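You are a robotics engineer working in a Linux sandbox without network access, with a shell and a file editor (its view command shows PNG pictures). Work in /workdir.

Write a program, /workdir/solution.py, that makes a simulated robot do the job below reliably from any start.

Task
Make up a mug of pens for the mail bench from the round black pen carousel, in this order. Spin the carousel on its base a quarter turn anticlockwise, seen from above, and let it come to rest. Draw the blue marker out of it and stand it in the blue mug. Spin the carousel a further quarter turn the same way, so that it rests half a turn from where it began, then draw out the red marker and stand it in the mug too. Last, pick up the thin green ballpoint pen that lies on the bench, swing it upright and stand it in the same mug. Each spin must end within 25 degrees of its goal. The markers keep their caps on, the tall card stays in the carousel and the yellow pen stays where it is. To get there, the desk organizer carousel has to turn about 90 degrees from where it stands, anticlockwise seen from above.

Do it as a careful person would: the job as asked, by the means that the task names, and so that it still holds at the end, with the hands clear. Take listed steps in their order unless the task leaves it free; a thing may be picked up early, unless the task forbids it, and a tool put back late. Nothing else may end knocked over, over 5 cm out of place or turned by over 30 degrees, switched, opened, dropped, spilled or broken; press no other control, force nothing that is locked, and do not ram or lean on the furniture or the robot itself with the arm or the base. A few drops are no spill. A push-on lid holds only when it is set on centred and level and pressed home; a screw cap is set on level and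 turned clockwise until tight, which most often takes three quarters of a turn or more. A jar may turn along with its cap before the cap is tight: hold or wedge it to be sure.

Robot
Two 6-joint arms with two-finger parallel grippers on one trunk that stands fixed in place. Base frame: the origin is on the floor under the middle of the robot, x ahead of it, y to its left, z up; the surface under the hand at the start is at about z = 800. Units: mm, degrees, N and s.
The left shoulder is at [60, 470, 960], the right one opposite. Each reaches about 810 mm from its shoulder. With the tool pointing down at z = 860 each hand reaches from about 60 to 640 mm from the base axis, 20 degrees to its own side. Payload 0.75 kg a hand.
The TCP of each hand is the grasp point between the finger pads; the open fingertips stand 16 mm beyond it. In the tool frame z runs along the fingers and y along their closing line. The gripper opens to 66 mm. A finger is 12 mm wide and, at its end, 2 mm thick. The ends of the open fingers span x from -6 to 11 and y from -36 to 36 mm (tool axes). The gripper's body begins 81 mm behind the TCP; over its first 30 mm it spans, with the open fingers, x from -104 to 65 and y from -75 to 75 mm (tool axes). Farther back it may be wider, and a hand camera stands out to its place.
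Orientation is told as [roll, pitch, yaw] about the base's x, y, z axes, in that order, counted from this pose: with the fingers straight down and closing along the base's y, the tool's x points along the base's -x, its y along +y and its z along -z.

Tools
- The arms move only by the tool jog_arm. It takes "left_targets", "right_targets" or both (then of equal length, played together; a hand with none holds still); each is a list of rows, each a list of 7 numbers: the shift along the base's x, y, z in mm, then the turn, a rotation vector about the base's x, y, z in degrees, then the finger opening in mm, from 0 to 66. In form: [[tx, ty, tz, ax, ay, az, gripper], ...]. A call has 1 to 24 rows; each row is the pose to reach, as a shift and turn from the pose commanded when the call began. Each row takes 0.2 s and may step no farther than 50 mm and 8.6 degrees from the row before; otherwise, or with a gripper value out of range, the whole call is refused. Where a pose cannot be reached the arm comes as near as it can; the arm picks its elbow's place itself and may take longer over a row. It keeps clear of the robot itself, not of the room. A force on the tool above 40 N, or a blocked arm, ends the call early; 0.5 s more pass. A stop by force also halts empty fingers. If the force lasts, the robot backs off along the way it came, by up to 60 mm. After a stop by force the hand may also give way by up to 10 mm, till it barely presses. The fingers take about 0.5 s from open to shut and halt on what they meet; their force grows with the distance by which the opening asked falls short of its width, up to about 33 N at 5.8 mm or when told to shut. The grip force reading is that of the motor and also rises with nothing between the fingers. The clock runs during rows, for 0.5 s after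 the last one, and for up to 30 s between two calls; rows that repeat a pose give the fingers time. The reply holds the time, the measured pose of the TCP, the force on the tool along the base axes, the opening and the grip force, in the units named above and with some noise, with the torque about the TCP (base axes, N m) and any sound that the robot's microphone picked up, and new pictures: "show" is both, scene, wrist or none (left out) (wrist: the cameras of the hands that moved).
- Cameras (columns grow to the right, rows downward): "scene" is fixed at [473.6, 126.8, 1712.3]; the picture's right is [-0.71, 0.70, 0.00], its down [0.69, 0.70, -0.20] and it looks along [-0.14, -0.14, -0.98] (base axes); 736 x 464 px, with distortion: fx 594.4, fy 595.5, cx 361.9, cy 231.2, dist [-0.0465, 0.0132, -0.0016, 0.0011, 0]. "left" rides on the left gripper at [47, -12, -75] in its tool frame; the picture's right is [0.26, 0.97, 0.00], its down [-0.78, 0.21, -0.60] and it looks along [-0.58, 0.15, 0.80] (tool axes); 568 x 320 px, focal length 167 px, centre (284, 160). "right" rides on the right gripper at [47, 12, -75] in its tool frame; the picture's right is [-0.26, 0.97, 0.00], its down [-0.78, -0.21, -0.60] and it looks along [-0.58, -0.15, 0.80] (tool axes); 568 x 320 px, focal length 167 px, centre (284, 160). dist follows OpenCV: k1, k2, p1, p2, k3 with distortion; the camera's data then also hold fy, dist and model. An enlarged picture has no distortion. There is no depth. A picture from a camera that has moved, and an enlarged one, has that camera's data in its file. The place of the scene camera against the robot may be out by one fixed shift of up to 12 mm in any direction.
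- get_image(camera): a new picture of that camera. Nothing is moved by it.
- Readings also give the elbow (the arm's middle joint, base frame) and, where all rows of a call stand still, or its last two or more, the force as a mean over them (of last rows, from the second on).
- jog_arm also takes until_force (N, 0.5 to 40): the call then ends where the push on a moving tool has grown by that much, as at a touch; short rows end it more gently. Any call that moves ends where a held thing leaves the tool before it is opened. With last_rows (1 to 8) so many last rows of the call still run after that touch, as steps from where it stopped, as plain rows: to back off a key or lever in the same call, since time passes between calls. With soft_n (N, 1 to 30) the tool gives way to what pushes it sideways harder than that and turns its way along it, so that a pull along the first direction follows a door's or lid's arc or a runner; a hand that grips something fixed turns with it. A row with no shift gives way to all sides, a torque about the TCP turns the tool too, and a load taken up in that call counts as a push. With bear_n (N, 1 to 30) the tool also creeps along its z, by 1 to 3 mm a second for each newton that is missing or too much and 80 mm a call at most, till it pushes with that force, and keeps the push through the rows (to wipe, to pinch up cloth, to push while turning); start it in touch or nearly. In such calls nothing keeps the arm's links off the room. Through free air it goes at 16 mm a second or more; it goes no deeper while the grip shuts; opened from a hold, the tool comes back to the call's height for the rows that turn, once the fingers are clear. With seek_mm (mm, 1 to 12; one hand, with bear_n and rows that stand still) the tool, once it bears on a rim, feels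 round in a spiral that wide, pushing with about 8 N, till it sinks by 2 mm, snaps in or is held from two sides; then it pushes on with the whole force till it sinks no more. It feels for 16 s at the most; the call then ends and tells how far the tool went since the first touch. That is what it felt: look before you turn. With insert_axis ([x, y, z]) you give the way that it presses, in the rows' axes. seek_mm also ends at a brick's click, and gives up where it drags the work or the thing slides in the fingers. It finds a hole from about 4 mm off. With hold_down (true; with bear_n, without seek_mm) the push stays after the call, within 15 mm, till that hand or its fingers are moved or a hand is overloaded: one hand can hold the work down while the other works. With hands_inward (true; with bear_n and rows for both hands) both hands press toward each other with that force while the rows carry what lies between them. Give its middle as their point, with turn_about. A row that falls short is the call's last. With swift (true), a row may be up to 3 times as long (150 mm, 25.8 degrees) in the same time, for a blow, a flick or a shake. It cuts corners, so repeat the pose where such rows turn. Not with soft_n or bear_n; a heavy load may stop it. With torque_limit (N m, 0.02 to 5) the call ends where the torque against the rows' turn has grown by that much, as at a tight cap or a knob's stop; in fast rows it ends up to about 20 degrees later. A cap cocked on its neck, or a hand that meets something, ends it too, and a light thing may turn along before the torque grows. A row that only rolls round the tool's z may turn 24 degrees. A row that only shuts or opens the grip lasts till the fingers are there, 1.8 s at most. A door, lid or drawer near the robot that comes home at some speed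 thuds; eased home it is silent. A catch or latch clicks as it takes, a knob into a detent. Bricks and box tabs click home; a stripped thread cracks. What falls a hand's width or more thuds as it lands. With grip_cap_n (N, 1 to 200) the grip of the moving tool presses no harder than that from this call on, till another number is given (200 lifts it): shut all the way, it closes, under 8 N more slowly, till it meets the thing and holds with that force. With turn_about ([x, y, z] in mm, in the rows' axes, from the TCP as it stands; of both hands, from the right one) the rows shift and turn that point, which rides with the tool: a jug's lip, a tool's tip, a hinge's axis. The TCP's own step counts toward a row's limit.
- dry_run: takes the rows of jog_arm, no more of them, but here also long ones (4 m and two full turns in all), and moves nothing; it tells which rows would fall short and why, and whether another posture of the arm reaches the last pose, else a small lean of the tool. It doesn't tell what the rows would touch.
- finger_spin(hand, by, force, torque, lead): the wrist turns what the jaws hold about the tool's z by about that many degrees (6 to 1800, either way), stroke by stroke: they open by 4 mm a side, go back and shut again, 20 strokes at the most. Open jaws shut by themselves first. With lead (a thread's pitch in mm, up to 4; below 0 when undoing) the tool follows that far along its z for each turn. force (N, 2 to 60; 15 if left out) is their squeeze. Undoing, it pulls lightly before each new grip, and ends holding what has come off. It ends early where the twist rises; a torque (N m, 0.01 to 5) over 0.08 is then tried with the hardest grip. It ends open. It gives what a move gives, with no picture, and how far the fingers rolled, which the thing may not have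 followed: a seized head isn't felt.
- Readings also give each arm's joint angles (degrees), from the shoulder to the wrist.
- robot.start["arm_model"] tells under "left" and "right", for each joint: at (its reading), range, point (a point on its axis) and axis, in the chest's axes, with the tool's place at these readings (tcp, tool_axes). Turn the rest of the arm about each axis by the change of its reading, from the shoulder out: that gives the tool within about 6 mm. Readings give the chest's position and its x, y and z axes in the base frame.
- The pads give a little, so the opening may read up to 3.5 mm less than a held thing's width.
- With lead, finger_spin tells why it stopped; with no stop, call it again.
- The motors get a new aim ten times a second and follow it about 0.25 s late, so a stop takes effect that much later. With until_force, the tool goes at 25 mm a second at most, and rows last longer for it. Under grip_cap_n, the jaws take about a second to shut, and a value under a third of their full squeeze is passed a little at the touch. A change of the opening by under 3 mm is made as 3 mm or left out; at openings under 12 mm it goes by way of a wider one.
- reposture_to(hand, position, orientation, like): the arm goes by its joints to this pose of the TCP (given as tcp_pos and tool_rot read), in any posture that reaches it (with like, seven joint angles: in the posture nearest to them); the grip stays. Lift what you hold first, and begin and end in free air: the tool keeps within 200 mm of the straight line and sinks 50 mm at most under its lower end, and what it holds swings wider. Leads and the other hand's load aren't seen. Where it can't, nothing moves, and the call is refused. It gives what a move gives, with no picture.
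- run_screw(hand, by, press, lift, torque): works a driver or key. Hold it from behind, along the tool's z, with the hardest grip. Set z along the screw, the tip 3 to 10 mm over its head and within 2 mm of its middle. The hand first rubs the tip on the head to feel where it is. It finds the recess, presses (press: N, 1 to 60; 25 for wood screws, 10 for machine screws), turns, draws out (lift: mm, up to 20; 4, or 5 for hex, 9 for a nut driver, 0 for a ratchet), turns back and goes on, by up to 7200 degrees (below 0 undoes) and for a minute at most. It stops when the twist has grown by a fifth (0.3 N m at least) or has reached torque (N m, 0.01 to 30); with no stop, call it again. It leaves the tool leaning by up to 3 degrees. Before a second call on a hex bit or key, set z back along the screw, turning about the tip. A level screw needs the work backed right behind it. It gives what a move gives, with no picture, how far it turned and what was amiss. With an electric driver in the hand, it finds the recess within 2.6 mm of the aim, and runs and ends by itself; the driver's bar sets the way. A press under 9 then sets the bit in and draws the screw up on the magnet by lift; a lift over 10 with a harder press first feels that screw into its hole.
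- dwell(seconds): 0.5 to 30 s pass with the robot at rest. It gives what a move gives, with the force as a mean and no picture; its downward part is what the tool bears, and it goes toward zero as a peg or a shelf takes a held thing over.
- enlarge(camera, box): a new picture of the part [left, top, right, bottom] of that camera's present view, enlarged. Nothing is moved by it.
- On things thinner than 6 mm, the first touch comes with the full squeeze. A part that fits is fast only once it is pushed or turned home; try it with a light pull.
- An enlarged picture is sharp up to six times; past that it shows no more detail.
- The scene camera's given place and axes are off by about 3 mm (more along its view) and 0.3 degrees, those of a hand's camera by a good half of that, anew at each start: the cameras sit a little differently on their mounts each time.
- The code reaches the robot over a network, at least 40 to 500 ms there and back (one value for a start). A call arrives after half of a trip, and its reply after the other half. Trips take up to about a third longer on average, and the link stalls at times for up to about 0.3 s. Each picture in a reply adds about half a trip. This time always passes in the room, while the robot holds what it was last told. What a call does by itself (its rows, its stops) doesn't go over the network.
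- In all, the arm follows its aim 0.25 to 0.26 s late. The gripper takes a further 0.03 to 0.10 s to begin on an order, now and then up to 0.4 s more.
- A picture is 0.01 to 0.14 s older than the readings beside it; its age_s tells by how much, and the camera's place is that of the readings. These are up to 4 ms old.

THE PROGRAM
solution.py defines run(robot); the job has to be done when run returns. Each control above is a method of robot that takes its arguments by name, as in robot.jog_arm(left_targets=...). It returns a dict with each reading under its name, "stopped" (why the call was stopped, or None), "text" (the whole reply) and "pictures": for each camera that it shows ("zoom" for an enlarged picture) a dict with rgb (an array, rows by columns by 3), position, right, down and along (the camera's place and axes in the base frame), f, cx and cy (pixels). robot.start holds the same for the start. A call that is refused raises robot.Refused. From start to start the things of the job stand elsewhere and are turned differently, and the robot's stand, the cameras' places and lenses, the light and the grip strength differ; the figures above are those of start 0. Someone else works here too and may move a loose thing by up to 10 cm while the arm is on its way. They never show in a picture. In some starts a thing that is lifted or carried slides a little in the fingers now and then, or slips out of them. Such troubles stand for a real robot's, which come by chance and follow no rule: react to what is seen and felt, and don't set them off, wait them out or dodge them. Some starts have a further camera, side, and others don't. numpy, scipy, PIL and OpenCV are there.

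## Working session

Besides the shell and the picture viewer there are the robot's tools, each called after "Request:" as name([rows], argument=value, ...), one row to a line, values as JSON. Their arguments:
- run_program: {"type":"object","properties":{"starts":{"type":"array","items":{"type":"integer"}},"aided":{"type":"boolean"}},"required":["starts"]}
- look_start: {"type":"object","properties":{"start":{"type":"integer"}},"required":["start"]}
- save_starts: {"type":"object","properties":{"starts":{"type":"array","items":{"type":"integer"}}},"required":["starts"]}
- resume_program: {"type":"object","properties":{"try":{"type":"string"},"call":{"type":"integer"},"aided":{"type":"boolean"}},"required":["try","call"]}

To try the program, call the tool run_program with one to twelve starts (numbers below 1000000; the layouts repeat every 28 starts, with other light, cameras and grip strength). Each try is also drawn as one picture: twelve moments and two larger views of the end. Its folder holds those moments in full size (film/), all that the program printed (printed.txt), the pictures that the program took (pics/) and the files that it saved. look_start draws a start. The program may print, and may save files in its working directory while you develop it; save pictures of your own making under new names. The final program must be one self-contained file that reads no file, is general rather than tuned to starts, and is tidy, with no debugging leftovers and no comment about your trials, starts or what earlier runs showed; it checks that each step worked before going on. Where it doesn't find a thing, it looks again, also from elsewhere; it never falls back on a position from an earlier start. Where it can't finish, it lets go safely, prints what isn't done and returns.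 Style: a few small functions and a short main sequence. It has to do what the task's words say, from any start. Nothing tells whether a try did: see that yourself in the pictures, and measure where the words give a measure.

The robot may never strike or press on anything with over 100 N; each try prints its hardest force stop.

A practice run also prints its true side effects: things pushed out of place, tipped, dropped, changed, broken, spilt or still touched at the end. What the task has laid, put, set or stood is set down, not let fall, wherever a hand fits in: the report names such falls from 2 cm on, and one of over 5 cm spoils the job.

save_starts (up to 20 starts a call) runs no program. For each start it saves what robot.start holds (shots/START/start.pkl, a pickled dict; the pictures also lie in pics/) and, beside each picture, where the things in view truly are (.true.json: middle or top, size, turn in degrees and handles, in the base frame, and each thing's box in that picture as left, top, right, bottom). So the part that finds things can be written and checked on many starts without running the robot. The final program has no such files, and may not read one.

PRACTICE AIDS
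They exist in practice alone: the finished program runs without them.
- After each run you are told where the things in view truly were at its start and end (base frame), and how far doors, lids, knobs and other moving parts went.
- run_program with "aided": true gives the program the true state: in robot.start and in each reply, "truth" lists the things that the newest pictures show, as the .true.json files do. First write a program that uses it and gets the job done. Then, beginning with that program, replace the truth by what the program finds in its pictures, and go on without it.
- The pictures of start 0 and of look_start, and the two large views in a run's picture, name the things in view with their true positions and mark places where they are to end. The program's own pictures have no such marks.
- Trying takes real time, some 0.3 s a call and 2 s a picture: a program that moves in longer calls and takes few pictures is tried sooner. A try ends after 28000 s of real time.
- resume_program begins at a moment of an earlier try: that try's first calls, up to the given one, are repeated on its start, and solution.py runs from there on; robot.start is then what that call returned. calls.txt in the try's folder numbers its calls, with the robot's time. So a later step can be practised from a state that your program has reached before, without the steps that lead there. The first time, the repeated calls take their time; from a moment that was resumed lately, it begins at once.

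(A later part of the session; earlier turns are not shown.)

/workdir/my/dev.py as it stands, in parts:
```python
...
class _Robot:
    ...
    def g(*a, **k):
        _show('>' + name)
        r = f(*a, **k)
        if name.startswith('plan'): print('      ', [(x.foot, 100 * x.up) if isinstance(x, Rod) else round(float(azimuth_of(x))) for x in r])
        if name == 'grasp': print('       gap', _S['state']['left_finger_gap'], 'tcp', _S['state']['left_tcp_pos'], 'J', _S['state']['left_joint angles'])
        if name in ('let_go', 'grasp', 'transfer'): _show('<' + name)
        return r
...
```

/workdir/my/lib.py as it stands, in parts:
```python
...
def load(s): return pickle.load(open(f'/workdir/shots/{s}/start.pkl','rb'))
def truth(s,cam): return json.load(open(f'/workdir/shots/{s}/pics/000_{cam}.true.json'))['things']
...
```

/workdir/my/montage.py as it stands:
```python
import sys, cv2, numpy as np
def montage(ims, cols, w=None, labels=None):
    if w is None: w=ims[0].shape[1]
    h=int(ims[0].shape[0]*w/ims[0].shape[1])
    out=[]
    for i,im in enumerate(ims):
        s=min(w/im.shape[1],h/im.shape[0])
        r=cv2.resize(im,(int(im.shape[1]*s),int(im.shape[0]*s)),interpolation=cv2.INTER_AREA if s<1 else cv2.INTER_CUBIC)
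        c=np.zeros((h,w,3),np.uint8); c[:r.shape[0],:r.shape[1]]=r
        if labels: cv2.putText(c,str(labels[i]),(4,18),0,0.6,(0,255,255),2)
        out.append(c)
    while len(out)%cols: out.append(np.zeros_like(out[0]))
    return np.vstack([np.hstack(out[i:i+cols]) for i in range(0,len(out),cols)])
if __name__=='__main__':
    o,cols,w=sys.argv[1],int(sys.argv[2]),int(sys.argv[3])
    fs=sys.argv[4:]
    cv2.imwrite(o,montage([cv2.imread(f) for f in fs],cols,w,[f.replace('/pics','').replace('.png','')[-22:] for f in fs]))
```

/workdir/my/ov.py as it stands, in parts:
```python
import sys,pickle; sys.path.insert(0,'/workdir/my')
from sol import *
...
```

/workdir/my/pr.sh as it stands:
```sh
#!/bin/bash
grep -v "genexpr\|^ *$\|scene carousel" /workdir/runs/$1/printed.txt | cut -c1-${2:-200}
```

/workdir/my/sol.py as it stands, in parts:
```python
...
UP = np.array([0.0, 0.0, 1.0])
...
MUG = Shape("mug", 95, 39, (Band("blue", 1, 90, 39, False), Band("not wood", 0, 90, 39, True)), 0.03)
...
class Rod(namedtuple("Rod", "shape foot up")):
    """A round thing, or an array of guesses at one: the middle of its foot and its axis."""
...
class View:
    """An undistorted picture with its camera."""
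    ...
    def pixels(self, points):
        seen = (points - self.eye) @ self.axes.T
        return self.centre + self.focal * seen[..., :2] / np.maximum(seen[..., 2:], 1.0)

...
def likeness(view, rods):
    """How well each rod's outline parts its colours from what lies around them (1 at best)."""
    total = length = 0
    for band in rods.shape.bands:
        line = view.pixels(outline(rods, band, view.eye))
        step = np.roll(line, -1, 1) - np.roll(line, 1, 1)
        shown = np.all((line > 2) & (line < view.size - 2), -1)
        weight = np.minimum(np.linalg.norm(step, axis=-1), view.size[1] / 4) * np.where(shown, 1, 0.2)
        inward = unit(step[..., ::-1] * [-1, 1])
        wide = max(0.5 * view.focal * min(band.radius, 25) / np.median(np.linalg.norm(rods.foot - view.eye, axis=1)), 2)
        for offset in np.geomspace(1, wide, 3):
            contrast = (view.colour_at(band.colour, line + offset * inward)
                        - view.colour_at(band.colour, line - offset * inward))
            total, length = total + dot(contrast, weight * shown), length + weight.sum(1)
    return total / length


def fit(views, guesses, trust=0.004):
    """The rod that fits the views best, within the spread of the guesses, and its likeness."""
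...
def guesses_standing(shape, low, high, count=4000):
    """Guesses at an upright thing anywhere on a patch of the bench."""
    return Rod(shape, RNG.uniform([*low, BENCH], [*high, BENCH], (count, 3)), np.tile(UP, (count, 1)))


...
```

```bash
cd /workdir && for s in 7 11 10 9; do echo "=== $s"; my/pr.sh 010_start$s 190 | grep " mug  \|Moving\|sight_held" | head -22; done
```

```text
=== 7
  [27] find          scene mug         s=0.38 foot [416.9 337.9 800. ] up% [  0.   0. 100.] | foot err [-1.1 -5.1  0. ] top err [-1.1 -5.1  0. ]
  [28] find          scene mug         s=0.36 foot [413.2 338.1 800. ] up% [  0.   0. 100.] | foot err [-4.8 -4.9  0. ] top err [-4.8 -4.9  0. ]
  [46] view_of_mug   right mug         s=0.71 foot [424.8 325.9 764.9] up% [16.7  3.9 98.5] | foot err [  6.8 -17.1 -35.1] top err [ 22.7 -13.4 -36.5]
  [52] view_of_mug   right mug         s=0.85 foot [443.6 306.3 760. ] up% [13.2 -0.9 99.1] | foot err [ 25.6 -36.7 -40. ] top err [ 38.1 -37.5 -40.9]
Moving the blue marker: the mug is not where it was.
  [56] find          right mug         s=0.48 foot [409.1 285.3 800. ] up% [  0.   0. 100.] | foot err [ -8.9 -57.7   0. ] top err [ -8.9 -57.7   0. ]
  [57] find          right mug         s=0.49 foot [422.8 309.5 777.6] up% [  0.   0. 100.] | foot err [  4.8 -33.5 -22.4] top err [  4.8 -33.5 -22.4]
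  [60] view_of_mug   right mug         s=0.68 foot [424.2 322.5 769.9] up% [14.   1.7 99. ] | foot err [  6.2 -20.5 -30.1] top err [ 19.5 -18.9 -31.1]
  [64] view_of_mug   right mug         s=0.84 foot [444.8 307.8 760.2] up% [11.7 -0.4 99.3] | foot err [ 26.8 -35.2 -39.8] top err [ 37.9 -35.6 -40.4]
  [66] view_of_mug   right mug         s=0.80 foot [432.3 332.3 762.5] up% [14.6  3.1 98.9] | foot err [ 14.3 -10.7 -37.5] top err [ 28.2  -7.8 -38.6]
  [66] sight_held_rod right blue marker s=0.56 foot [427.1 297.  963.6] up% [ 26.5 -13.3  95.5] | foot err [  4.3 -37.1  10.5] top err [  4.5 -33.9  10.9]
  [70] view_of_mug   right mug         s=0.84 foot [440.7 309.  759.6] up% [13.7 -0.8 99.1] | foot err [ 22.7 -34.  -40.4] top err [ 35.7 -34.8 -41.3]
  [72] view_of_mug   right mug         s=0.80 foot [431.6 332.  763.1] up% [15.6  4.  98.7] | foot err [ 13.6 -11.  -36.9] top err [ 28.4  -7.2 -38.1]
  [72] sight_held_rod right blue marker s=0.66 foot [414.4 308.  911.2] up% [30.2  2.3 95.3] | foot err [  5.4 -34.    6.3] top err [  6.7 -29.3   5.8]
  [76] view_of_mug   right mug         s=0.83 foot [441.9 307.8 761.2] up% [11.1 -1.4 99.4] | foot err [ 23.9 -35.2 -38.8] top err [ 34.5 -36.5 -39.4]
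  [78] view_of_mug   right mug         s=0.79 foot [431.3 330.3 763.8] up% [14.9  3.5 98.8] | foot err [ 13.3 -12.7 -36.2] top err [ 27.4  -9.4 -37.3]
  [78] sight_held_rod right blue marker s=0.50 foot [420.  309.6 922.9] up% [28.  -1.2 96. ] | foot err [  4.3 -33.5   9.7] top err [  7.4 -31.2   8.9]
  [91] view_of_mug   right mug         s=0.78 foot [443.5 309.  759.6] up% [12.  -0.3 99.3] | foot err [ 25.5 -34.  -40.4] top err [ 37.  -34.3 -41.1]
  [93] view_of_mug   right mug         s=0.70 foot [429.7 329.8 763.7] up% [16.   4.1 98.6] | foot err [ 11.7 -13.2 -36.3] top err [ 26.9  -9.4 -37.6]
  [119] find          scene mug         s=0.35 foot [416.6 337.7 800. ] up% [  0.   0. 100.] | foot err [-1.4 -5.3  0. ] top err [-1.4 -5.3  0. ]
  [120] find          scene mug         s=0.35 foot [413.1 338.1 800. ] up% [  0.   0. 100.] | foot err [-4.9 -4.9  0. ] top err [-4.9 -4.9  0. ]
  [135] view_of_mug   right mug         s=0.66 foot [424.1 326.8 765.1] up% [16.9  3.6 98.5] | foot err [  6.1 -16.2 -34.9] top err [ 22.1 -12.7 -36.4]
=== 11
  [26] find          scene mug         s=0.41 foot [405.3 228.2 800. ] up% [  0.   0. 100.] | foot err [-4.7  5.2  0. ] top err [-4.7  5.2  0. ]
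  [27] find          scene mug         s=0.36 foot [405.4 227.  800. ] up% [  0.   0. 100.] | foot err [-4.6  4.   0. ] top err [-4.6  4.   0. ]
  [44] view_of_mug   right mug         s=0.73 foot [406.  218.4 780.8] up% [14.   5.  98.9] | foot err [ -4.   -4.6 -19.2] top err [  9.2   0.1 -20.2]
  [49] view_of_mug   right mug         s=0.84 foot [430.5 172.7 765.7] up% [ 9.3 -1.2 99.6] | foot err [ 20.5 -50.3 -34.3] top err [ 29.3 -51.4 -34.7]
Moving the blue marker: the mug is not where it was.
  [53] find          right mug         s=0.61 foot [384.2 171.6 800. ] up% [  0.   0. 100.] | foot err [-25.8 -51.4   0. ] top err [-25.8 -51.4   0. ]
  [54] find          right mug         s=0.55 foot [399.4 188.8 778.5] up% [  0.   0. 100.] | foot err [-10.6 -34.2 -21.5] top err [-10.6 -34.2 -21.5]
  [57] view_of_mug   right mug         s=0.75 foot [405.4 223.4 783.5] up% [13.   5.4 99. ] | foot err [ -4.6   0.4 -16.5] top err [  7.8   5.5 -17.4]
  [61] view_of_mug   right mug         s=0.83 foot [436.9 169.8 770.3] up% [ 7.7 -2.6 99.7] | foot err [ 26.9 -53.2 -29.7] top err [ 34.2 -55.7 -30. ]
  [63] view_of_mug   right mug         s=0.84 foot [408.5 228.  781.5] up% [14.3  3.4 98.9] | foot err [ -1.5   5.  -18.5] top err [ 12.1   8.2 -19.6]
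  [63] sight_held_rod right blue marker s=0.64 foot [378.5 161.9 960.9] up% [39.4 -3.4 91.8] | foot err [ -6.1 -33.2  11.8] top err [ -5.3 -28.5  11.7]
  [67] view_of_mug   right mug         s=0.82 foot [436.2 170.3 768.2] up% [ 9.3 -1.2 99.6] | foot err [ 26.2 -52.7 -31.8] top err [ 35.1 -53.9 -32.2]
  [69] view_of_mug   right mug         s=0.84 foot [408.1 225.3 781.7] up% [14.6  4.4 98.8] | foot err [ -1.9   2.3 -18.3] top err [ 12.    6.5 -19.4]
  [69] sight_held_rod right blue marker s=0.64 foot [395.3 189.6 917.4] up% [32.1 -5.1 94.6] | foot err [ -7.2 -33.5   7.8] top err [ -5.4 -29.7   7.5]
  [81] view_of_mug   right mug         s=0.75 foot [433.6 170.1 769.1] up% [ 9.2 -1.5 99.6] | foot err [ 23.6 -52.9 -30.9] top err [ 32.4 -54.3 -31.3]
  [83] view_of_mug   right mug         s=0.71 foot [406.4 211.3 792.7] up% [ 6.2  3.9 99.7] | foot err [ -3.6 -11.7  -7.3] top err [ 2.3 -8.  -7.6]
  [87] find          scene mug         s=0.40 foot [628.1 263.4 800. ] up% [  0.   0. 100.] | foot err [218.1  40.4   0. ] top err [218.1  40.4   0. ]
  [88] find          scene mug         s=0.31 foot [628.1 264.6 800. ] up% [  0.   0. 100.] | foot err [218.1  41.6   0. ] top err [218.1  41.6   0. ]
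Moving the blue marker: the blue marker is not to be seen.
=== 10
  [26] find          scene mug         s=0.50 foot [410.  232.6 800. ] up% [  0.   0. 100.] | foot err [-4.   7.6  0. ] top err [-4.   7.6  0. ]
  [27] find          scene mug         s=0.41 foot [409.3 232.7 800. ] up% [  0.   0. 100.] | foot err [-4.7  7.7  0. ] top err [-4.7  7.7  0. ]
  [46] view_of_mug   right mug         s=0.74 foot [423.2 243.2 809.4] up% [ 4.7  4.3 99.8] | foot err [ 9.2 18.2  9.4] top err [13.6 22.3  9.2]
  [52] view_of_mug   right mug         s=0.79 foot [406.3 224.5 779.4] up% [ 8.6  0.9 99.6] | foot err [ -7.7  -0.5 -20.6] top err [  0.5   0.3 -21. ]
  [54] view_of_mug   right mug         s=0.84 foot [422.8 246.8 809.7] up% [ 6.6 -0.4 99.8] | foot err [ 8.8 21.8  9.7] top err [15.1 21.5  9.5]
  [54] sight_held_rod right blue marker s=0.67 foot [400.6 229.3 967.1] up% [22.4 10.8 96.9] | foot err [-5.3  8.4 10.7] top err [-10.8   7.1  12.2]
  [58] view_of_mug   right mug         s=0.79 foot [405.7 225.2 778.4] up% [ 9.   1.2 99.6] | foot err [ -8.3   0.2 -21.6] top err [  0.2   1.3 -22. ]
  [60] view_of_mug   right mug         s=0.83 foot [423.7 247.2 807.3] up% [ 6.3  2.4 99.8] | foot err [ 9.7 22.2  7.3] top err [15.7 24.5  7.1]
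  [60] sight_held_rod right blue marker s=0.62 foot [405.  233.5 911.1] up% [29.6  8.9 95.1] | foot err [-1.7 10.6  1.9] top err [-6.8  7.6  3.9]
  [66] view_of_mug   right mug         s=0.80 foot [405.5 225.1 778.1] up% [ 9.6  1.  99.5] | foot err [ -8.5   0.1 -21.9] top err [  0.6   1.  -22.4]
  [68] view_of_mug   right mug         s=0.83 foot [424.8 248.8 806. ] up% [ 6.5  3.1 99.7] | foot err [10.8 23.8  6. ] top err [17.  26.8  5.8]
  [68] sight_held_rod right blue marker s=0.62 foot [407.6 230.7 928.1] up% [28.8  9.9 95.2] | foot err [ 1.  11.8 11.2] top err [-3.6 10.8 12.8]
  [72] view_of_mug   right mug         s=0.79 foot [405.  224.5 777.9] up% [ 9.8  1.4 99.5] | foot err [ -9.   -0.5 -22.1] top err [  0.4   0.9 -22.5]
  [74] view_of_mug   right mug         s=0.83 foot [423.1 245.7 810.3] up% [ 5.4  0.  99.9] | foot err [ 9.1 20.7 10.3] top err [14.3 20.7 10.1]
  [74] sight_held_rod right blue marker s=0.59 foot [397.6 225.1 909.8] up% [30.5 11.8 94.5] | foot err [-3.9  6.3  3. ] top err [-5.2 11.3  2.9]
Moving the blue marker: the blue marker does not line up with the mug.
  [78] find          right mug         s=0.71 foot [408.8 252.1 800. ] up% [  0.   0. 100.] | foot err [-5.2 27.1  0. ] top err [-5.2 27.1  0. ]
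  [79] find          right mug         s=0.63 foot [397.8 231.5 815.2] up% [  0.   0. 100.] | foot err [-16.2   6.5  15.2] top err [-16.2   6.5  15.2]
  [82] view_of_mug   right mug         s=0.73 foot [421.7 244.1 809.5] up% [ 4.5  3.  99.9] | foot err [ 7.7 19.1  9.5] top err [12.  22.   9.4]
  [87] view_of_mug   right mug         s=0.80 foot [406.7 224.9 778.4] up% [ 9.7 -0.3 99.5] | foot err [ -7.3  -0.1 -21.6] top err [  1.8  -0.4 -22.1]
  [89] view_of_mug   right mug         s=0.85 foot [424.1 248.4 808. ] up% [ 5.9  0.9 99.8] | foot err [10.1 23.4  8. ] top err [15.7 24.2  7.8]
  [89] sight_held_rod right blue marker s=0.64 foot [381.7 231.8 957.4] up% [27.4  4.  96.1] | foot err [-14.2   9.8  11.7] top err [-16.3  10.9  12.3]
=== 9
  [26] find          scene mug         s=0.42 foot [359.1 217.  800. ] up% [  0.   0. 100.] | foot err [ -3.9 -11.    0. ] top err [ -3.9 -11.    0. ]
  [27] find          scene mug         s=0.38 foot [360.7 217.4 800. ] up% [  0.   0. 100.] | foot err [ -2.3 -10.6   0. ] top err [ -2.3 -10.6   0. ]
  [43] view_of_mug   right mug         s=0.74 foot [374.8 245.7 804.1] up% [ 6.3  3.6 99.7] | foot err [11.8 17.7  4.1] top err [17.8 21.1  3.9]
  [48] view_of_mug   right mug         s=0.87 foot [352.8 233.4 788.7] up% [ 8.7  0.1 99.6] | foot err [-10.2   5.4 -11.3] top err [ -1.9   5.5 -11.7]
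  [50] view_of_mug   right mug         s=0.85 foot [377.9 250.3 801. ] up% [ 5.9  4.3 99.7] | foot err [14.9 22.3  1. ] top err [20.5 26.4  0.7]
  [50] sight_held_rod right blue marker s=0.66 foot [371.4 211.  968.7] up% [20.5 -7.7 97.6] | foot err [ -1.5 -16.   15.4] top err [ -1.8 -13.2  15.7]
  [53] view_of_mug   right mug         s=0.86 foot [352.6 235.3 787.8] up% [ 9.1 -0.8 99.6] | foot err [-10.4   7.3 -12.2] top err [ -1.7   6.6 -12.6]
  [55] view_of_mug   right mug         s=0.84 foot [377.3 248.7 802.5] up% [ 5.3  3.8 99.8] | foot err [14.3 20.7  2.5] top err [19.3 24.3  2.3]
  [55] sight_held_rod right blue marker s=0.75 foot [356.7 221.1 913.6] up% [28.2 -2.9 95.9] | foot err [ -0.2 -10.9   9.1] top err [ 1.3 -7.6  8.8]
  [59] view_of_mug   right mug         s=0.86 foot [352.3 235.5 788. ] up% [ 9.  -0.8 99.6] | foot err [-10.7   7.5 -12. ] top err [ -2.1   6.7 -12.4]
  [61] view_of_mug   right mug         s=0.85 foot [377.2 247.9 803. ] up% [ 5.3  3.7 99.8] | foot err [14.2 19.9  3. ] top err [19.3 23.4  2.8]
  [61] sight_held_rod right blue marker s=0.58 foot [355.1 212.5 917.7] up% [26.8 -0.7 96.3] | foot err [-1.6 -9.5  5.6] top err [-0.9 -8.7  5.4]
  [71] view_of_mug   right mug         s=0.81 foot [351.4 235.3 787.7] up% [ 9.7 -1.3 99.5] | foot err [-11.6   7.3 -12.3] top err [ -2.4   6.  -12.7]
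  [73] view_of_mug   right mug         s=0.75 foot [376.9 246.9 802.4] up% [ 5.8  4.3 99.7] | foot err [13.9 18.9  2.4] top err [19.4 23.   2.2]
  [99] find          scene mug         s=0.39 foot [359.8 217.5 800. ] up% [  0.   0. 100.] | foot err [ -3.2 -10.5   0. ] top err [ -3.2 -10.5   0. ]
  [100] find          scene mug         s=0.35 foot [360.4 216.6 800. ] up% [  0.   0. 100.] | foot err [ -2.6 -11.4   0. ] top err [ -2.6 -11.4   0. ]
  [114] view_of_mug   right mug         s=0.70 foot [374.8 244.9 804.8] up% [ 5.9  3.4 99.8] | foot err [11.8 16.9  4.8] top err [17.4 20.2  4.6]
  [119] view_of_mug   right mug         s=0.84 foot [352.5 235.9 788.4] up% [10.1 -2.4 99.5] | foot err [-10.5   7.9 -11.6] top err [ -0.9   5.6 -12.1]
  [121] view_of_mug   right mug         s=0.79 foot [377.6 249.5 801.9] up% [ 4.8  2.7 99.8] | foot err [14.6 21.5  1.9] top err [19.1 24.1  1.8]
  [121] sight_held_rod right red marker  s=0.71 foot [372.4 218.  965.8] up% [ 12.2 -10.1  98.7] | foot err [ 5.4 -5.1 11.4] top err [ 2.3 -2.4 12.1]
  [126] view_of_mug   right mug         s=0.83 foot [352.5 234.9 788. ] up% [ 8.4 -0.7 99.6] | foot err [-10.5   6.9 -12. ] top err [ -2.5   6.3 -12.4]
  [128] view_of_mug   right mug         s=0.79 foot [377.4 250.1 801.6] up% [ 5.5  4.  99.8] | foot err [14.4 22.1  1.6] top err [19.7 25.9  1.4]
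```

```bash
cd /workdir && export OMP_NUM_THREADS=1 OPENBLAS_NUM_THREADS=1 && python3 my/ov.py 010_start11 3 26 27 81 83 87 88
```

```text
(no output)
```

View /tmp/ov.png

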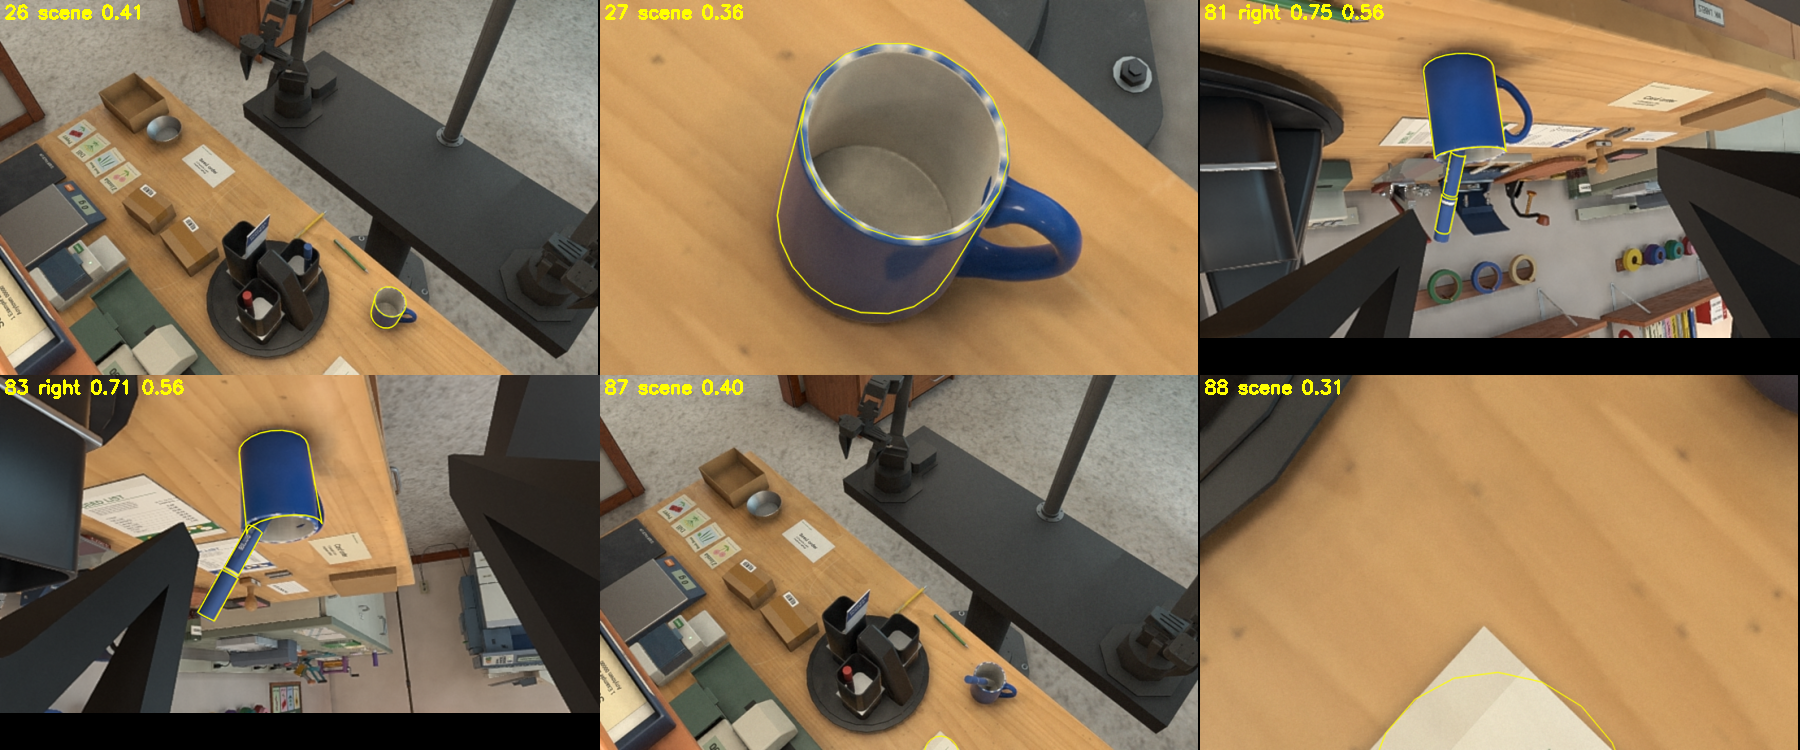

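```bash
cd /workdir && cat my/lib.py my/test_b.py my/test_a.py | head -150; ls shots/3 shots/3/pics
```

```text
import json,glob,pickle,numpy as np,cv2
from scipy.spatial.transform import Rotation as Rot
from scipy.optimize import least_squares
def load(s): return pickle.load(open(f'/workdir/shots/{s}/start.pkl','rb'))
def truth(s,cam): return json.load(open(f'/workdir/shots/{s}/pics/000_{cam}.true.json'))['things']
def project(c,P):
    P=np.asarray(P,float)
    R=np.array([c['right'],c['down'],c['along']],float)
    q=(P-np.asarray(c['position']))@R.T
    x=q[...,0]/q[...,2]; y=q[...,1]/q[...,2]
    if c.get('dist') is not None:
        k1,k2,p1,p2,k3=c['dist']; r2=x*x+y*y; g=1+k1*r2+k2*r2*r2+k3*r2**3
        x,y=x*g+2*p1*x*y+p2*(r2+2*x*x), y*g+p1*(r2+2*y*y)+2*p2*x*y
    return np.stack([c['f']*x+c['cx'],c.get('fy',c['f'])*y+c['cy']],-1)
def corners(t):
    s=np.array(t['size'])/2; R=Rot.from_euler('z',t['yaw'],degrees=True).as_matrix()
    return np.array([[a,b,c] for a in(-1,1) for b in (-1,1) for c in (-1,1)])*s@R.T+np.array(t['centre'])
def perturbed(c,x):
    R=np.array([c['right'],c['down'],c['along']],float)@Rot.from_rotvec(np.radians(x[3:6])).as_matrix().T
    d=dict(c); d.update(position=np.array(c['position'])+x[:3],right=R[0],down=R[1],along=R[2]); return d
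def box(c,t):
    p=project(c,corners(t)); return np.r_[p.min(0),p.max(0)]
def fit_true(c,things,shape=None):
    h,w=shape or c['rgb'].shape[:2]
    ts=[t for t in things if 'box' in t and 'size' in t and t.get('tilt',0)==0 and 'centre' in t and t['name'] not in('mug','desk organizer') and 'moves' not in t]
    ts=[t for t in ts if ((corners(t)-c['position'])@np.array(c['along'])).min()>30]
    def res(x):
        cc=perturbed(c,x); r=[]
        for t in ts:
            b=np.array(t['box'],float); m=np.array([b[0]>0,b[1]>0,b[2]<w-1,b[3]<h-1])
            r+=list((box(cc,t)-b)[m])
        return np.r_[r,x[:3]*0.02]
    s=least_squares(res,np.zeros(6),loss='soft_l1',f_scale=0.7)
    return s.x,np.median(np.abs(s.fun)),len(ts)
def cyl(c,r,z0,z1,n=24):
    a=np.linspace(0,2*np.pi,n,endpoint=False)
    ring=np.c_[c[0]+r*np.cos(a),c[1]+r*np.sin(a)]
    return np.r_[np.c_[ring,np.full(n,z0)],np.c_[ring,np.full(n,z1)]]
def tbox(c,t):
    if t['name']=='marker cap': P=cyl(t['centre'],9.5,*t['foot_top_z'])
    elif t['name']=='desk organizer': P=cyl(t['centre'],165,*t['foot_top_z'])
    else: P=corners(t)
    p=project(c,P); return np.r_[p.min(0),p.max(0)]
def fit_true2(c,things,names=('marker cap','desk organizer','parcel','envelope','seed packet','clipped report','ballpoint pen'),wp=0.05,wr=0.0,shape=None):
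    h,w=shape or c['rgb'].shape[:2]
    ts=[t for t in things if 'box' in t and t['name'] in names]
    ts=[t for t in ts if ((corners(t)-c['position'])@np.array(c['along'])).min()>30]
    def res(x):
        cc=perturbed(c,x); r=[]
        for t in ts:
            b=np.array(t['box'],float); m=np.array([b[0]>0,b[1]>0,b[2]<w-1,b[3]<h-1])
            r+=list((tbox(cc,t)-b)[m])
        return np.r_[r,x[:3]*wp,x[3:]*wr]
    s=least_squares(res,np.zeros(6),loss='soft_l1',f_scale=1)
    s=least_squares(res,s.x,loss='cauchy',f_scale=0.7)
    return s.x,np.median(np.abs(s.fun)),len(ts)
import sys,time; sys.path.insert(0,'my')
import lib; from tri import pivot
from sol import *
np.set_printoptions(precision=0,suppress=True,linewidth=200)
def undist(c):
    K=np.array([[c['f'],0,c['cx']-.5],[0,c['fy'],c['cy']-.5],[0,0,1]]); K2=K.copy(); K2[1,1]=c['f']
    d=dict(c); d['rgb']=cv2.undistort(c['rgb'],K,np.array(c['dist']),None,K2); return d
if __name__=='__main__':
 for s in range(int(sys.argv[1]),int(sys.argv[2])):
  d=lib.load(s); P0=pivot(s)
  th=[t for c in d['pictures'] for t in lib.truth(s,c)]
  mug=[t for t in th if t['name']=='mug' and 'handles' in t][0]; mc=np.array(mug['centre'])-17.5*level(mug['yaw'])
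  for cam in('scene','side'):
    if cam not in d['pictures']: continue
    p=undist(d['pictures'][cam]); v=View(p)
    r,g,b=np.log(cv2.GaussianBlur(p['rgb'].astype(np.float32),(0,0),0.7)+6).transpose(2,0,1)
    px=v.pixels(np.c_[RNG.uniform(290,380,300),RNG.uniform(-350,450,300),np.full(300,800)]).astype(int); px=px[(px>=0).all(1)&(px<v.size).all(1)]
    br=(b-r)[px[:,1],px[:,0]]; gr=(g-r)[px[:,1],px[:,0]]; ok=br<-0.45
    v.maps['dark']=np.clip((np.percentile(g,85)-0.7-g)/0.4,0,1).astype(np.float32)
    out=[]
    for bands in [(Band("not wood",0,20,164,True),),(Band("not wood",0,3,164,True),),(Band("dark",0,20,165,True),),(Band("not wood",0,3,164,True),Band("dark",0,20,165,True))]:
        bb,sb=fit([v],guesses_standing(BASE._replace(bands=bands),(380,-250),(720,200),1500)); out.append(f"{(bb.foot-P0)[:2]} {sb:.2f}")
    m,sm=fit([v],guesses_standing(MUG,(200,-50),(700,550)))
    print(s,cam,v.eye,f"wood {np.median(br[ok]):.2f} {np.median(gr[ok]):.2f}",' | '.join(out),'| mug',(m.foot-mc)[:2],f'{sm:.2f}')
import sys,time; sys.path.insert(0,'my')
import lib; from tri import pivot
from core_a import *
np.set_printoptions(precision=1,suppress=True,linewidth=170)
def undist(c):
    K=np.array([[c['f'],0,c['cx']-.5],[0,c['fy'],c['cy']-.5],[0,0,1]]); K2=K.copy(); K2[1,1]=c['f']
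    d=dict(c); d['rgb']=cv2.undistort(c['rgb'],K,np.array(c['dist']),None,K2); return d
for s in range(int(sys.argv[1]),int(sys.argv[2])):
  d=lib.load(s); P0=pivot(s)
  th=[t for c in d['pictures'] for t in lib.truth(s,c)]
  mug=[t for t in th if t['name']=='mug' and 'handles' in t][0]; mc=np.array(mug['centre'])-17.5*level(mug['yaw'])
  pen=max([t for t in th if t['name']=='ballpoint pen'],key=lambda t:t['centre'][1])
  for cam in('scene',):
    if cam not in d['pictures']: continue
    t0=time.time(); v=View(undist(d['pictures'][cam]))
    b,sb=fit([v],guesses_standing(BASE,(350,-300),(750,300)))
    a,sa=carousel_angle(v,b.foot*[1,1,0],(BLUE,RED))
    m,sm=fit([v],guesses_standing(MUG,(200,-50),(700,550)))
    p,sp=fit([v],guesses_lying(GREEN,v,(200,-200),(620,480)))
    print(s,cam,'base',(b.foot-P0)[:2],f'{sb:.2f} ang {wrap(a):.0f} {sa:.2f} mug',(m.foot-mc)[:2],f'{sm:.2f} pen',(p.point(70)-pen['centre'])[:2],f"{wrap(azimuth_of(p.up)-pen['yaw']):.0f} {sp:.2f}",f'{time.time()-t0:.1f}s')
shots/3:
pics
start.pkl

shots/3/pics:
000_left.json
000_left.png
000_left.true.json
000_right.json
000_right.png
000_right.true.json
000_scene.json
000_scene.png
000_scene.true.json
000_side.json
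000_side.png
000_side.true.json
```

```bash
cd /workdir && export OMP_NUM_THREADS=1 OPENBLAS_NUM_THREADS=1 && cat > my/mugset.py <<'EOF'
import sys,pickle,glob; sys.path.insert(0,'/workdir/my')
import lib, numpy as np, cv2
def undist(c):
    K=np.array([[c['f'],0,c['cx']-.5],[0,c['fy'],c['cy']-.5],[0,0,1]]); K2=K.copy(); K2[1,1]=c['f']
    d=dict(c); d['rgb']=cv2.undistort(c['rgb'],K,np.array(c['dist']),None,K2); return d
def lev(a): return np.array([np.cos(np.radians(a)),np.sin(np.radians(a)),0])
def mugc(th):
    m=[t for t in th if t['name']=='mug' and 'handles' in t]
    return (np.array(m[0]['centre'])-17.5*lev(m[0]['yaw']))*(1,1,0)+(0,0,800) if m else None
out=[]
for s in range(40):
    d=lib.load(s); th=[t for c in d['pictures'] for t in lib.truth(s,c)]
    for cam in ('scene','side'):
        if cam in d['pictures']: out.append((f'shot{s} {cam}',undist(d['pictures'][cam]),mugc(th),th))
for f in sorted(glob.glob('/workdir/runs/010*/log.pkl')):
    L=pickle.load(open(f,'rb')); last=None
    for e in L:
        if e['kind']=='pic':
            c=mugc(e['truth']); last=c if c is not None else last
            if e['cam'] in('scene','side') and e['pic']['f']<750 and e['call']>70 and any(g['kind']=='fit' and g['call']==e['call'] and g['shape'][0]=='mug' for g in L):
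                p=dict(e['pic']); p['rgb']=cv2.imdecode(p['rgb'],1); out.append((f.split('/')[-2]+f" {e['call']}",p,last,e['truth']))
pickle.dump(out,open('/workdir/my/mugset.pkl','wb')); print(len(out))
EOF
python3 my/mugset.py && cat > my/t_mug.py <<'EOF'
import sys,pickle; sys.path.insert(0,'/workdir/my')
from sol import *
from montage import montage
np.set_printoptions(precision=2,suppress=True,linewidth=200)
S=pickle.load(open('/workdir/my/mugset.pkl','rb')); ims=[];labs=[]
for name,p,c,th in S:
    v=View(p); px=v.pixels(c+50*UP).astype(int)
    im=cv2.copyMakeBorder(p['rgb'][...,::-1],60,60,60,60,0)[px[1]+15:px[1]+105,px[0]+15:px[0]+105]
    if im.shape[:2]!=(90,90): im=np.zeros((90,90,3),np.uint8)
    ims.append(im); labs.append(name.replace('shot','').replace('010_start','r').replace('scene','').replace('side','s'))
cv2.imwrite('/tmp/ov.png',montage(ims,14,130,labs))
EOF
python3 my/t_mug.py
```

```text
100
```

View /tmp/ov.png

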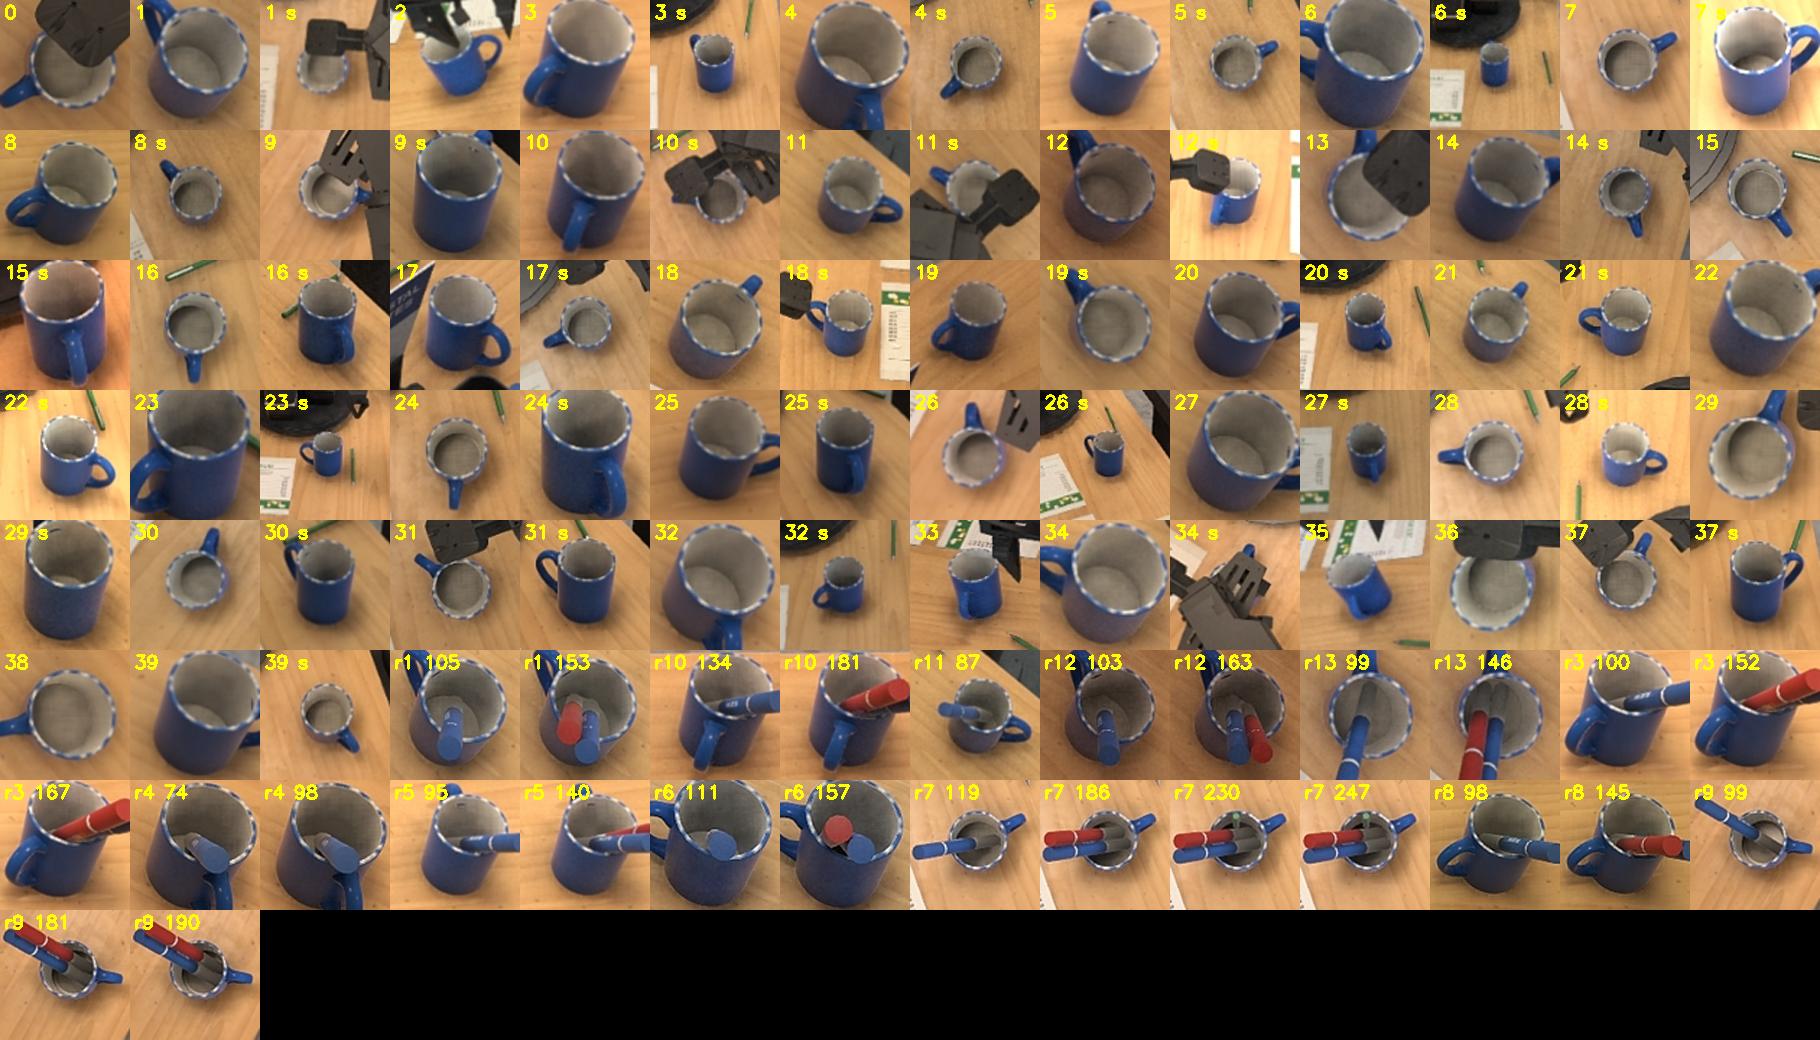

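```bash
cd /workdir && export OMP_NUM_THREADS=1 OPENBLAS_NUM_THREADS=1 && cat > my/t_mug.py <<'EOF'
import sys,pickle; sys.path.insert(0,'/workdir/my')
import sol
from sol import *
import inspect
np.set_printoptions(precision=2,suppress=True,linewidth=200)
src=inspect.getsource(sol.likeness).replace("np.where(shown, 1, 0.2)","np.where(shown, 1, OFF)")
exec(src,sol.__dict__)
S=pickle.load(open('/workdir/my/mugset.pkl','rb'))
part=int(sys.argv[1])
V={'off.2':(0.2,MUG),'off1':(1,MUG),'sil':(1,MUG._replace(bands=MUG.bands[1:])),'sil2':(1,MUG._replace(bands=MUG.bands+MUG.bands[1:]))}
for name,p,c,th in S[part::2]:
    v=View(p); o=[]
    for k,(off,shape) in V.items():
        sol.OFF=off
        g=guesses_standing(shape,(230,-50),(640,520),5000); s=np.concatenate([sol.likeness(v,Rod(shape,f,np.tile(UP,(len(f),1)))) for f in np.array_split(g.foot,5)])
        far=np.linalg.norm(g.foot-c,axis=1)>45
        m,sm=sol.fit([v],guesses_standing(shape,c[:2]-20,c[:2]+20,300),trust=0)
        o.append(f"{k} {sm:.2f}/{s[far].max():.2f} e{np.linalg.norm(m.foot-c):3.0f}"+('*' if sm<s[far].max()+0.1 else ' '))
    print(f'{name:18s}',' | '.join(o),flush=True)
EOF
(python3 my/t_mug.py 0 > /tmp/m0.txt & python3 my/t_mug.py 1 > /tmp/m1.txt; wait); cat /tmp/m0.txt /tmp/m1.txt | sort -k6 | awk 'NR<=45'
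```

```text
shot38 scene       off.2 0.43/0.23 e  0  | off1 0.43/0.18 e  0  | sil 0.74/0.34 e  0  | sil2 0.54/0.26 e  0 
shot36 scene       off.2 0.35/0.17 e  1  | off1 0.35/0.21 e  1  | sil 0.57/0.29 e  1  | sil2 0.43/0.22 e  1 
010_start13 99     off.2 0.40/0.24 e  1  | off1 0.40/0.20 e  1  | sil 0.65/0.24 e  2  | sil2 0.49/0.20 e  2 
shot21 scene       off.2 0.43/0.28 e  1  | off1 0.43/0.16 e  1  | sil 0.78/0.32 e  1  | sil2 0.55/0.22 e  1 
shot28 side        off.2 0.56/0.19 e  1  | off1 0.56/0.19 e  1  | sil 0.73/0.37 e  4  | sil2 0.61/0.25 e  2 
shot13 scene       off.2 0.32/0.21 e  2  | off1 0.32/0.19 e  2  | sil 0.54/0.29 e  2  | sil2 0.40/0.22 e  2 
shot28 scene       off.2 0.36/0.19 e  2  | off1 0.36/0.17 e  2  | sil 0.63/0.31 e  1  | sil2 0.45/0.21 e  2 
shot1 scene        off.2 0.40/0.25 e  2  | off1 0.40/0.14 e  2  | sil 0.69/0.27 e  1  | sil2 0.50/0.19 e  2 
shot8 side         off.2 0.40/0.29 e  2  | off1 0.40/0.25 e  2  | sil 0.76/0.33 e  2  | sil2 0.53/0.29 e  2 
shot32 scene       off.2 0.42/0.21 e  2  | off1 0.42/0.17 e  2  | sil 0.67/0.35 e  3  | sil2 0.50/0.25 e  2 
010_start1 105     off.2 0.43/0.31 e  2  | off1 0.43/0.14 e  2  | sil 0.70/0.27 e  1  | sil2 0.52/0.19 e  2 
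010_start1 153     off.2 0.43/0.25 e  2  | off1 0.43/0.16 e  2  | sil 0.69/0.24 e  1  | sil2 0.51/0.17 e  1 
shot18 side        off.2 0.59/0.20 e  2  | off1 0.59/0.19 e  2  | sil 0.80/0.38 e  1  | sil2 0.66/0.24 e  2 
shot33 scene       off.2 0.61/0.20 e  2  | off1 0.61/0.17 e  2  | sil 0.63/0.32 e  5  | sil2 0.60/0.22 e  1 
010_start13 146    off.2 0.35/0.20 e  3  | off1 0.35/0.17 e  3  | sil 0.57/0.29 e  4  | sil2 0.42/0.22 e  3 
shot0 scene        off.2 0.35/0.22 e  3  | off1 0.35/0.18 e  3  | sil 0.57/0.39 e  3  | sil2 0.42/0.26 e  3 
shot37 scene       off.2 0.35/0.19 e  3  | off1 0.35/0.20 e  3  | sil 0.63/0.37 e  2  | sil2 0.45/0.23 e  3 
shot16 scene       off.2 0.37/0.21 e  3  | off1 0.37/0.19 e  3  | sil 0.67/0.31 e  5  | sil2 0.48/0.22 e  3 
010_start12 163    off.2 0.40/0.23 e  3  | off1 0.40/0.17 e  3  | sil 0.67/0.33 e  3  | sil2 0.49/0.24 e  3 
shot12 scene       off.2 0.42/0.27 e  3  | off1 0.42/0.16 e  3  | sil 0.77/0.32 e  3  | sil2 0.54/0.22 e  3 
shot24 scene       off.2 0.42/0.24 e  3  | off1 0.42/0.19 e  3  | sil 0.71/0.33 e  5  | sil2 0.52/0.23 e  4 
010_start12 103    off.2 0.44/0.23 e  3  | off1 0.44/0.15 e  3  | sil 0.73/0.28 e  3  | sil2 0.54/0.20 e  3 
010_start4 74      off.2 0.44/0.24 e  3  | off1 0.44/0.15 e  3  | sil 0.73/0.29 e  3  | sil2 0.53/0.19 e  3 
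010_start4 98      off.2 0.44/0.22 e  3  | off1 0.44/0.15 e  3  | sil 0.73/0.31 e  3  | sil2 0.54/0.21 e  3 
shot39 side        off.2 0.44/0.19 e  3  | off1 0.44/0.18 e  3  | sil 0.78/0.36 e  3  | sil2 0.55/0.24 e  3 
shot4 scene        off.2 0.46/0.18 e  3  | off1 0.46/0.18 e  3  | sil 0.70/0.32 e  2  | sil2 0.54/0.24 e  3 
shot20 scene       off.2 0.46/0.17 e  3  | off1 0.46/0.18 e  3  | sil 0.70/0.34 e  1  | sil2 0.53/0.20 e  2 
shot29 scene       off.2 0.42/0.40 e  3* | off1 0.42/0.49 e  3* | sil 0.68/0.42 e  2  | sil2 0.51/0.53 e  2*
shot19 side        off.2 0.39/0.22 e  4  | off1 0.39/0.18 e  4  | sil 0.72/0.34 e  4  | sil2 0.51/0.21 e  4 
shot9 side         off.2 0.53/0.17 e  4  | off1 0.53/0.15 e  4  | sil 0.69/0.31 e  2  | sil2 0.56/0.21 e  2 
shot22 side        off.2 0.58/0.26 e  4  | off1 0.58/0.19 e  4  | sil 0.70/0.38 e  4  | sil2 0.62/0.26 e  4 
shot32 side        off.2 0.60/0.19 e  4  | off1 0.60/0.18 e  4  | sil 0.65/0.37 e  2  | sil2 0.61/0.25 e  3 
shot3 side         off.2 0.64/0.20 e  4  | off1 0.64/0.21 e  4  | sil 0.79/0.40 e  1  | sil2 0.69/0.26 e  2 
shot6 side         off.2 0.64/0.23 e  4  | off1 0.64/0.22 e  5  | sil 0.73/0.42 e  4  | sil2 0.66/0.30 e  2 
shot26 scene       off.2 0.37/0.28 e  4* | off1 0.37/0.25 e  4  | sil 0.66/0.32 e  4  | sil2 0.47/0.25 e  4 
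010_start7 119     off.2 0.35/0.19 e  5  | off1 0.35/0.19 e  5  | sil 0.60/0.36 e  5  | sil2 0.44/0.23 e  5 
shot4 side         off.2 0.37/0.18 e  5  | off1 0.37/0.18 e  5  | sil 0.69/0.33 e  5  | sil2 0.48/0.22 e  5 
shot5 side         off.2 0.38/0.19 e  5  | off1 0.38/0.20 e  5  | sil 0.70/0.33 e  5  | sil2 0.49/0.26 e  5 
shot7 side         off.2 0.44/0.17 e  5  | off1 0.44/0.17 e  5  | sil 0.54/0.33 e  1  | sil2 0.45/0.22 e  5 
010_start8 145     off.2 0.45/0.21 e  5  | off1 0.45/0.21 e  5  | sil 0.67/0.42 e  4  | sil2 0.53/0.26 e  5 
010_start8 98      off.2 0.46/0.20 e  5  | off1 0.46/0.20 e  5  | sil 0.69/0.39 e  4  | sil2 0.54/0.26 e  5 
shot8 scene        off.2 0.50/0.18 e  5  | off1 0.50/0.19 e  5  | sil 0.74/0.25 e  5  | sil2 0.58/0.19 e  5 
shot30 side        off.2 0.60/0.27 e  5  | off1 0.60/0.18 e  5  | sil 0.71/0.37 e  1  | sil2 0.62/0.24 e  4 
shot11 side        off.2 0.19/0.24 e  5* | off1 0.19/0.17 e  5* | sil 0.36/0.28 e  5* | sil2 0.25/0.21 e  5*
shot7 scene        off.2 0.37/0.18 e  6  | off1 0.37/0.18 e  6  | sil 0.66/0.33 e  5  | sil2 0.48/0.22 e  6 
```

```bash
cd /workdir && cat /tmp/m0.txt /tmp/m1.txt | grep '\*'; python3 - <<'EOF'
import re,numpy as np
rows=[(l[:18],[tuple(map(float,m)) for m in re.findall(r'(\d\.\d\d)/(\d\.\d\d)',l)]) for f in('/tmp/m0.txt','/tmp/m1.txt') for l in open(f)]
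A=np.array([r[1] for r in rows]); 
for i,k in enumerate(['off.2','off1','sil','sil2']): print(k,'true pct',np.percentile(A[:,i,0],[0,5,10,25,50]),'false',np.percentile(A[:,i,1],[50,90,95,99,100]))
print([(r[0],r[1][3]) for r in rows if r[1][3][1]>0.3 or r[1][3][0]<0.42])
EOF
```

```text
shot1 side         off.2 0.34/0.28 e  7* | off1 0.34/0.28 e  7* | sil 0.61/0.42 e  7  | sil2 0.44/0.31 e  7 
shot11 scene       off.2 0.40/0.32 e  6* | off1 0.40/0.17 e  6  | sil 0.74/0.32 e  5  | sil2 0.52/0.22 e  6 
010_start7 186     off.2 0.31/0.22 e  8* | off1 0.31/0.19 e  8  | sil 0.55/0.33 e  9  | sil2 0.40/0.25 e  9 
shot10 side        off.2 0.28/0.25 e 11* | off1 0.28/0.18 e 11* | sil 0.49/0.36 e 11  | sil2 0.36/0.32 e 11*
shot11 side        off.2 0.19/0.24 e  5* | off1 0.19/0.17 e  5* | sil 0.36/0.28 e  5* | sil2 0.25/0.21 e  5*
shot26 scene       off.2 0.37/0.28 e  4* | off1 0.37/0.25 e  4  | sil 0.66/0.32 e  4  | sil2 0.47/0.25 e  4 
shot29 scene       off.2 0.42/0.40 e  3* | off1 0.42/0.49 e  3* | sil 0.68/0.42 e  2  | sil2 0.51/0.53 e  2*
shot31 scene       off.2 0.39/0.35 e  9* | off1 0.39/0.30 e  9* | sil 0.62/0.41 e  9  | sil2 0.48/0.40 e  9*
shot34 side        off.2 0.24/0.18 e 13* | off1 0.24/0.19 e 13* | sil 0.45/0.38 e 13* | sil2 0.32/0.24 e 13*
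010_start11 87     off.2 0.34/0.38 e  7* | off1 0.34/0.15 e  7  | sil 0.66/0.30 e  7  | sil2 0.45/0.20 e  6 
010_start7 230     off.2 0.32/0.22 e  9* | off1 0.32/0.19 e  9  | sil 0.55/0.33 e  9  | sil2 0.40/0.25 e  9 
off.2 true pct [0.19   0.32   0.339  0.3775 0.435 ] false [0.21   0.28   0.3105 0.3802 0.4   ]
off1 true pct [0.19   0.32   0.339  0.3775 0.435 ] false [0.18   0.22   0.231  0.3019 0.49  ]
sil true pct [0.36  0.54  0.55  0.6   0.685] false [0.33   0.39   0.4105 0.42   0.42  ]
sil2 true pct [0.25  0.4   0.419 0.47  0.525] false [0.24   0.27   0.2905 0.4013 0.53  ]
[('shot1 side        ', (0.44, 0.31)), ('shot13 scene      ', (0.4, 0.22)), ('010_start7 186    ', (0.4, 0.25)), ('010_start7 247    ', (0.4, 0.25)), ('010_start9 181    ', (0.41, 0.23)), ('shot10 side       ', (0.36, 0.32)), ('shot11 side       ', (0.25, 0.21)), ('shot15 scene      ', (0.4, 0.29)), ('shot29 scene      ', (0.51, 0.53)), ('shot31 scene      ', (0.48, 0.4)), ('shot34 side       ', (0.32, 0.24)), ('010_start7 230    ', (0.4, 0.25)), ('010_start9 190    ', (0.41, 0.23))]
```

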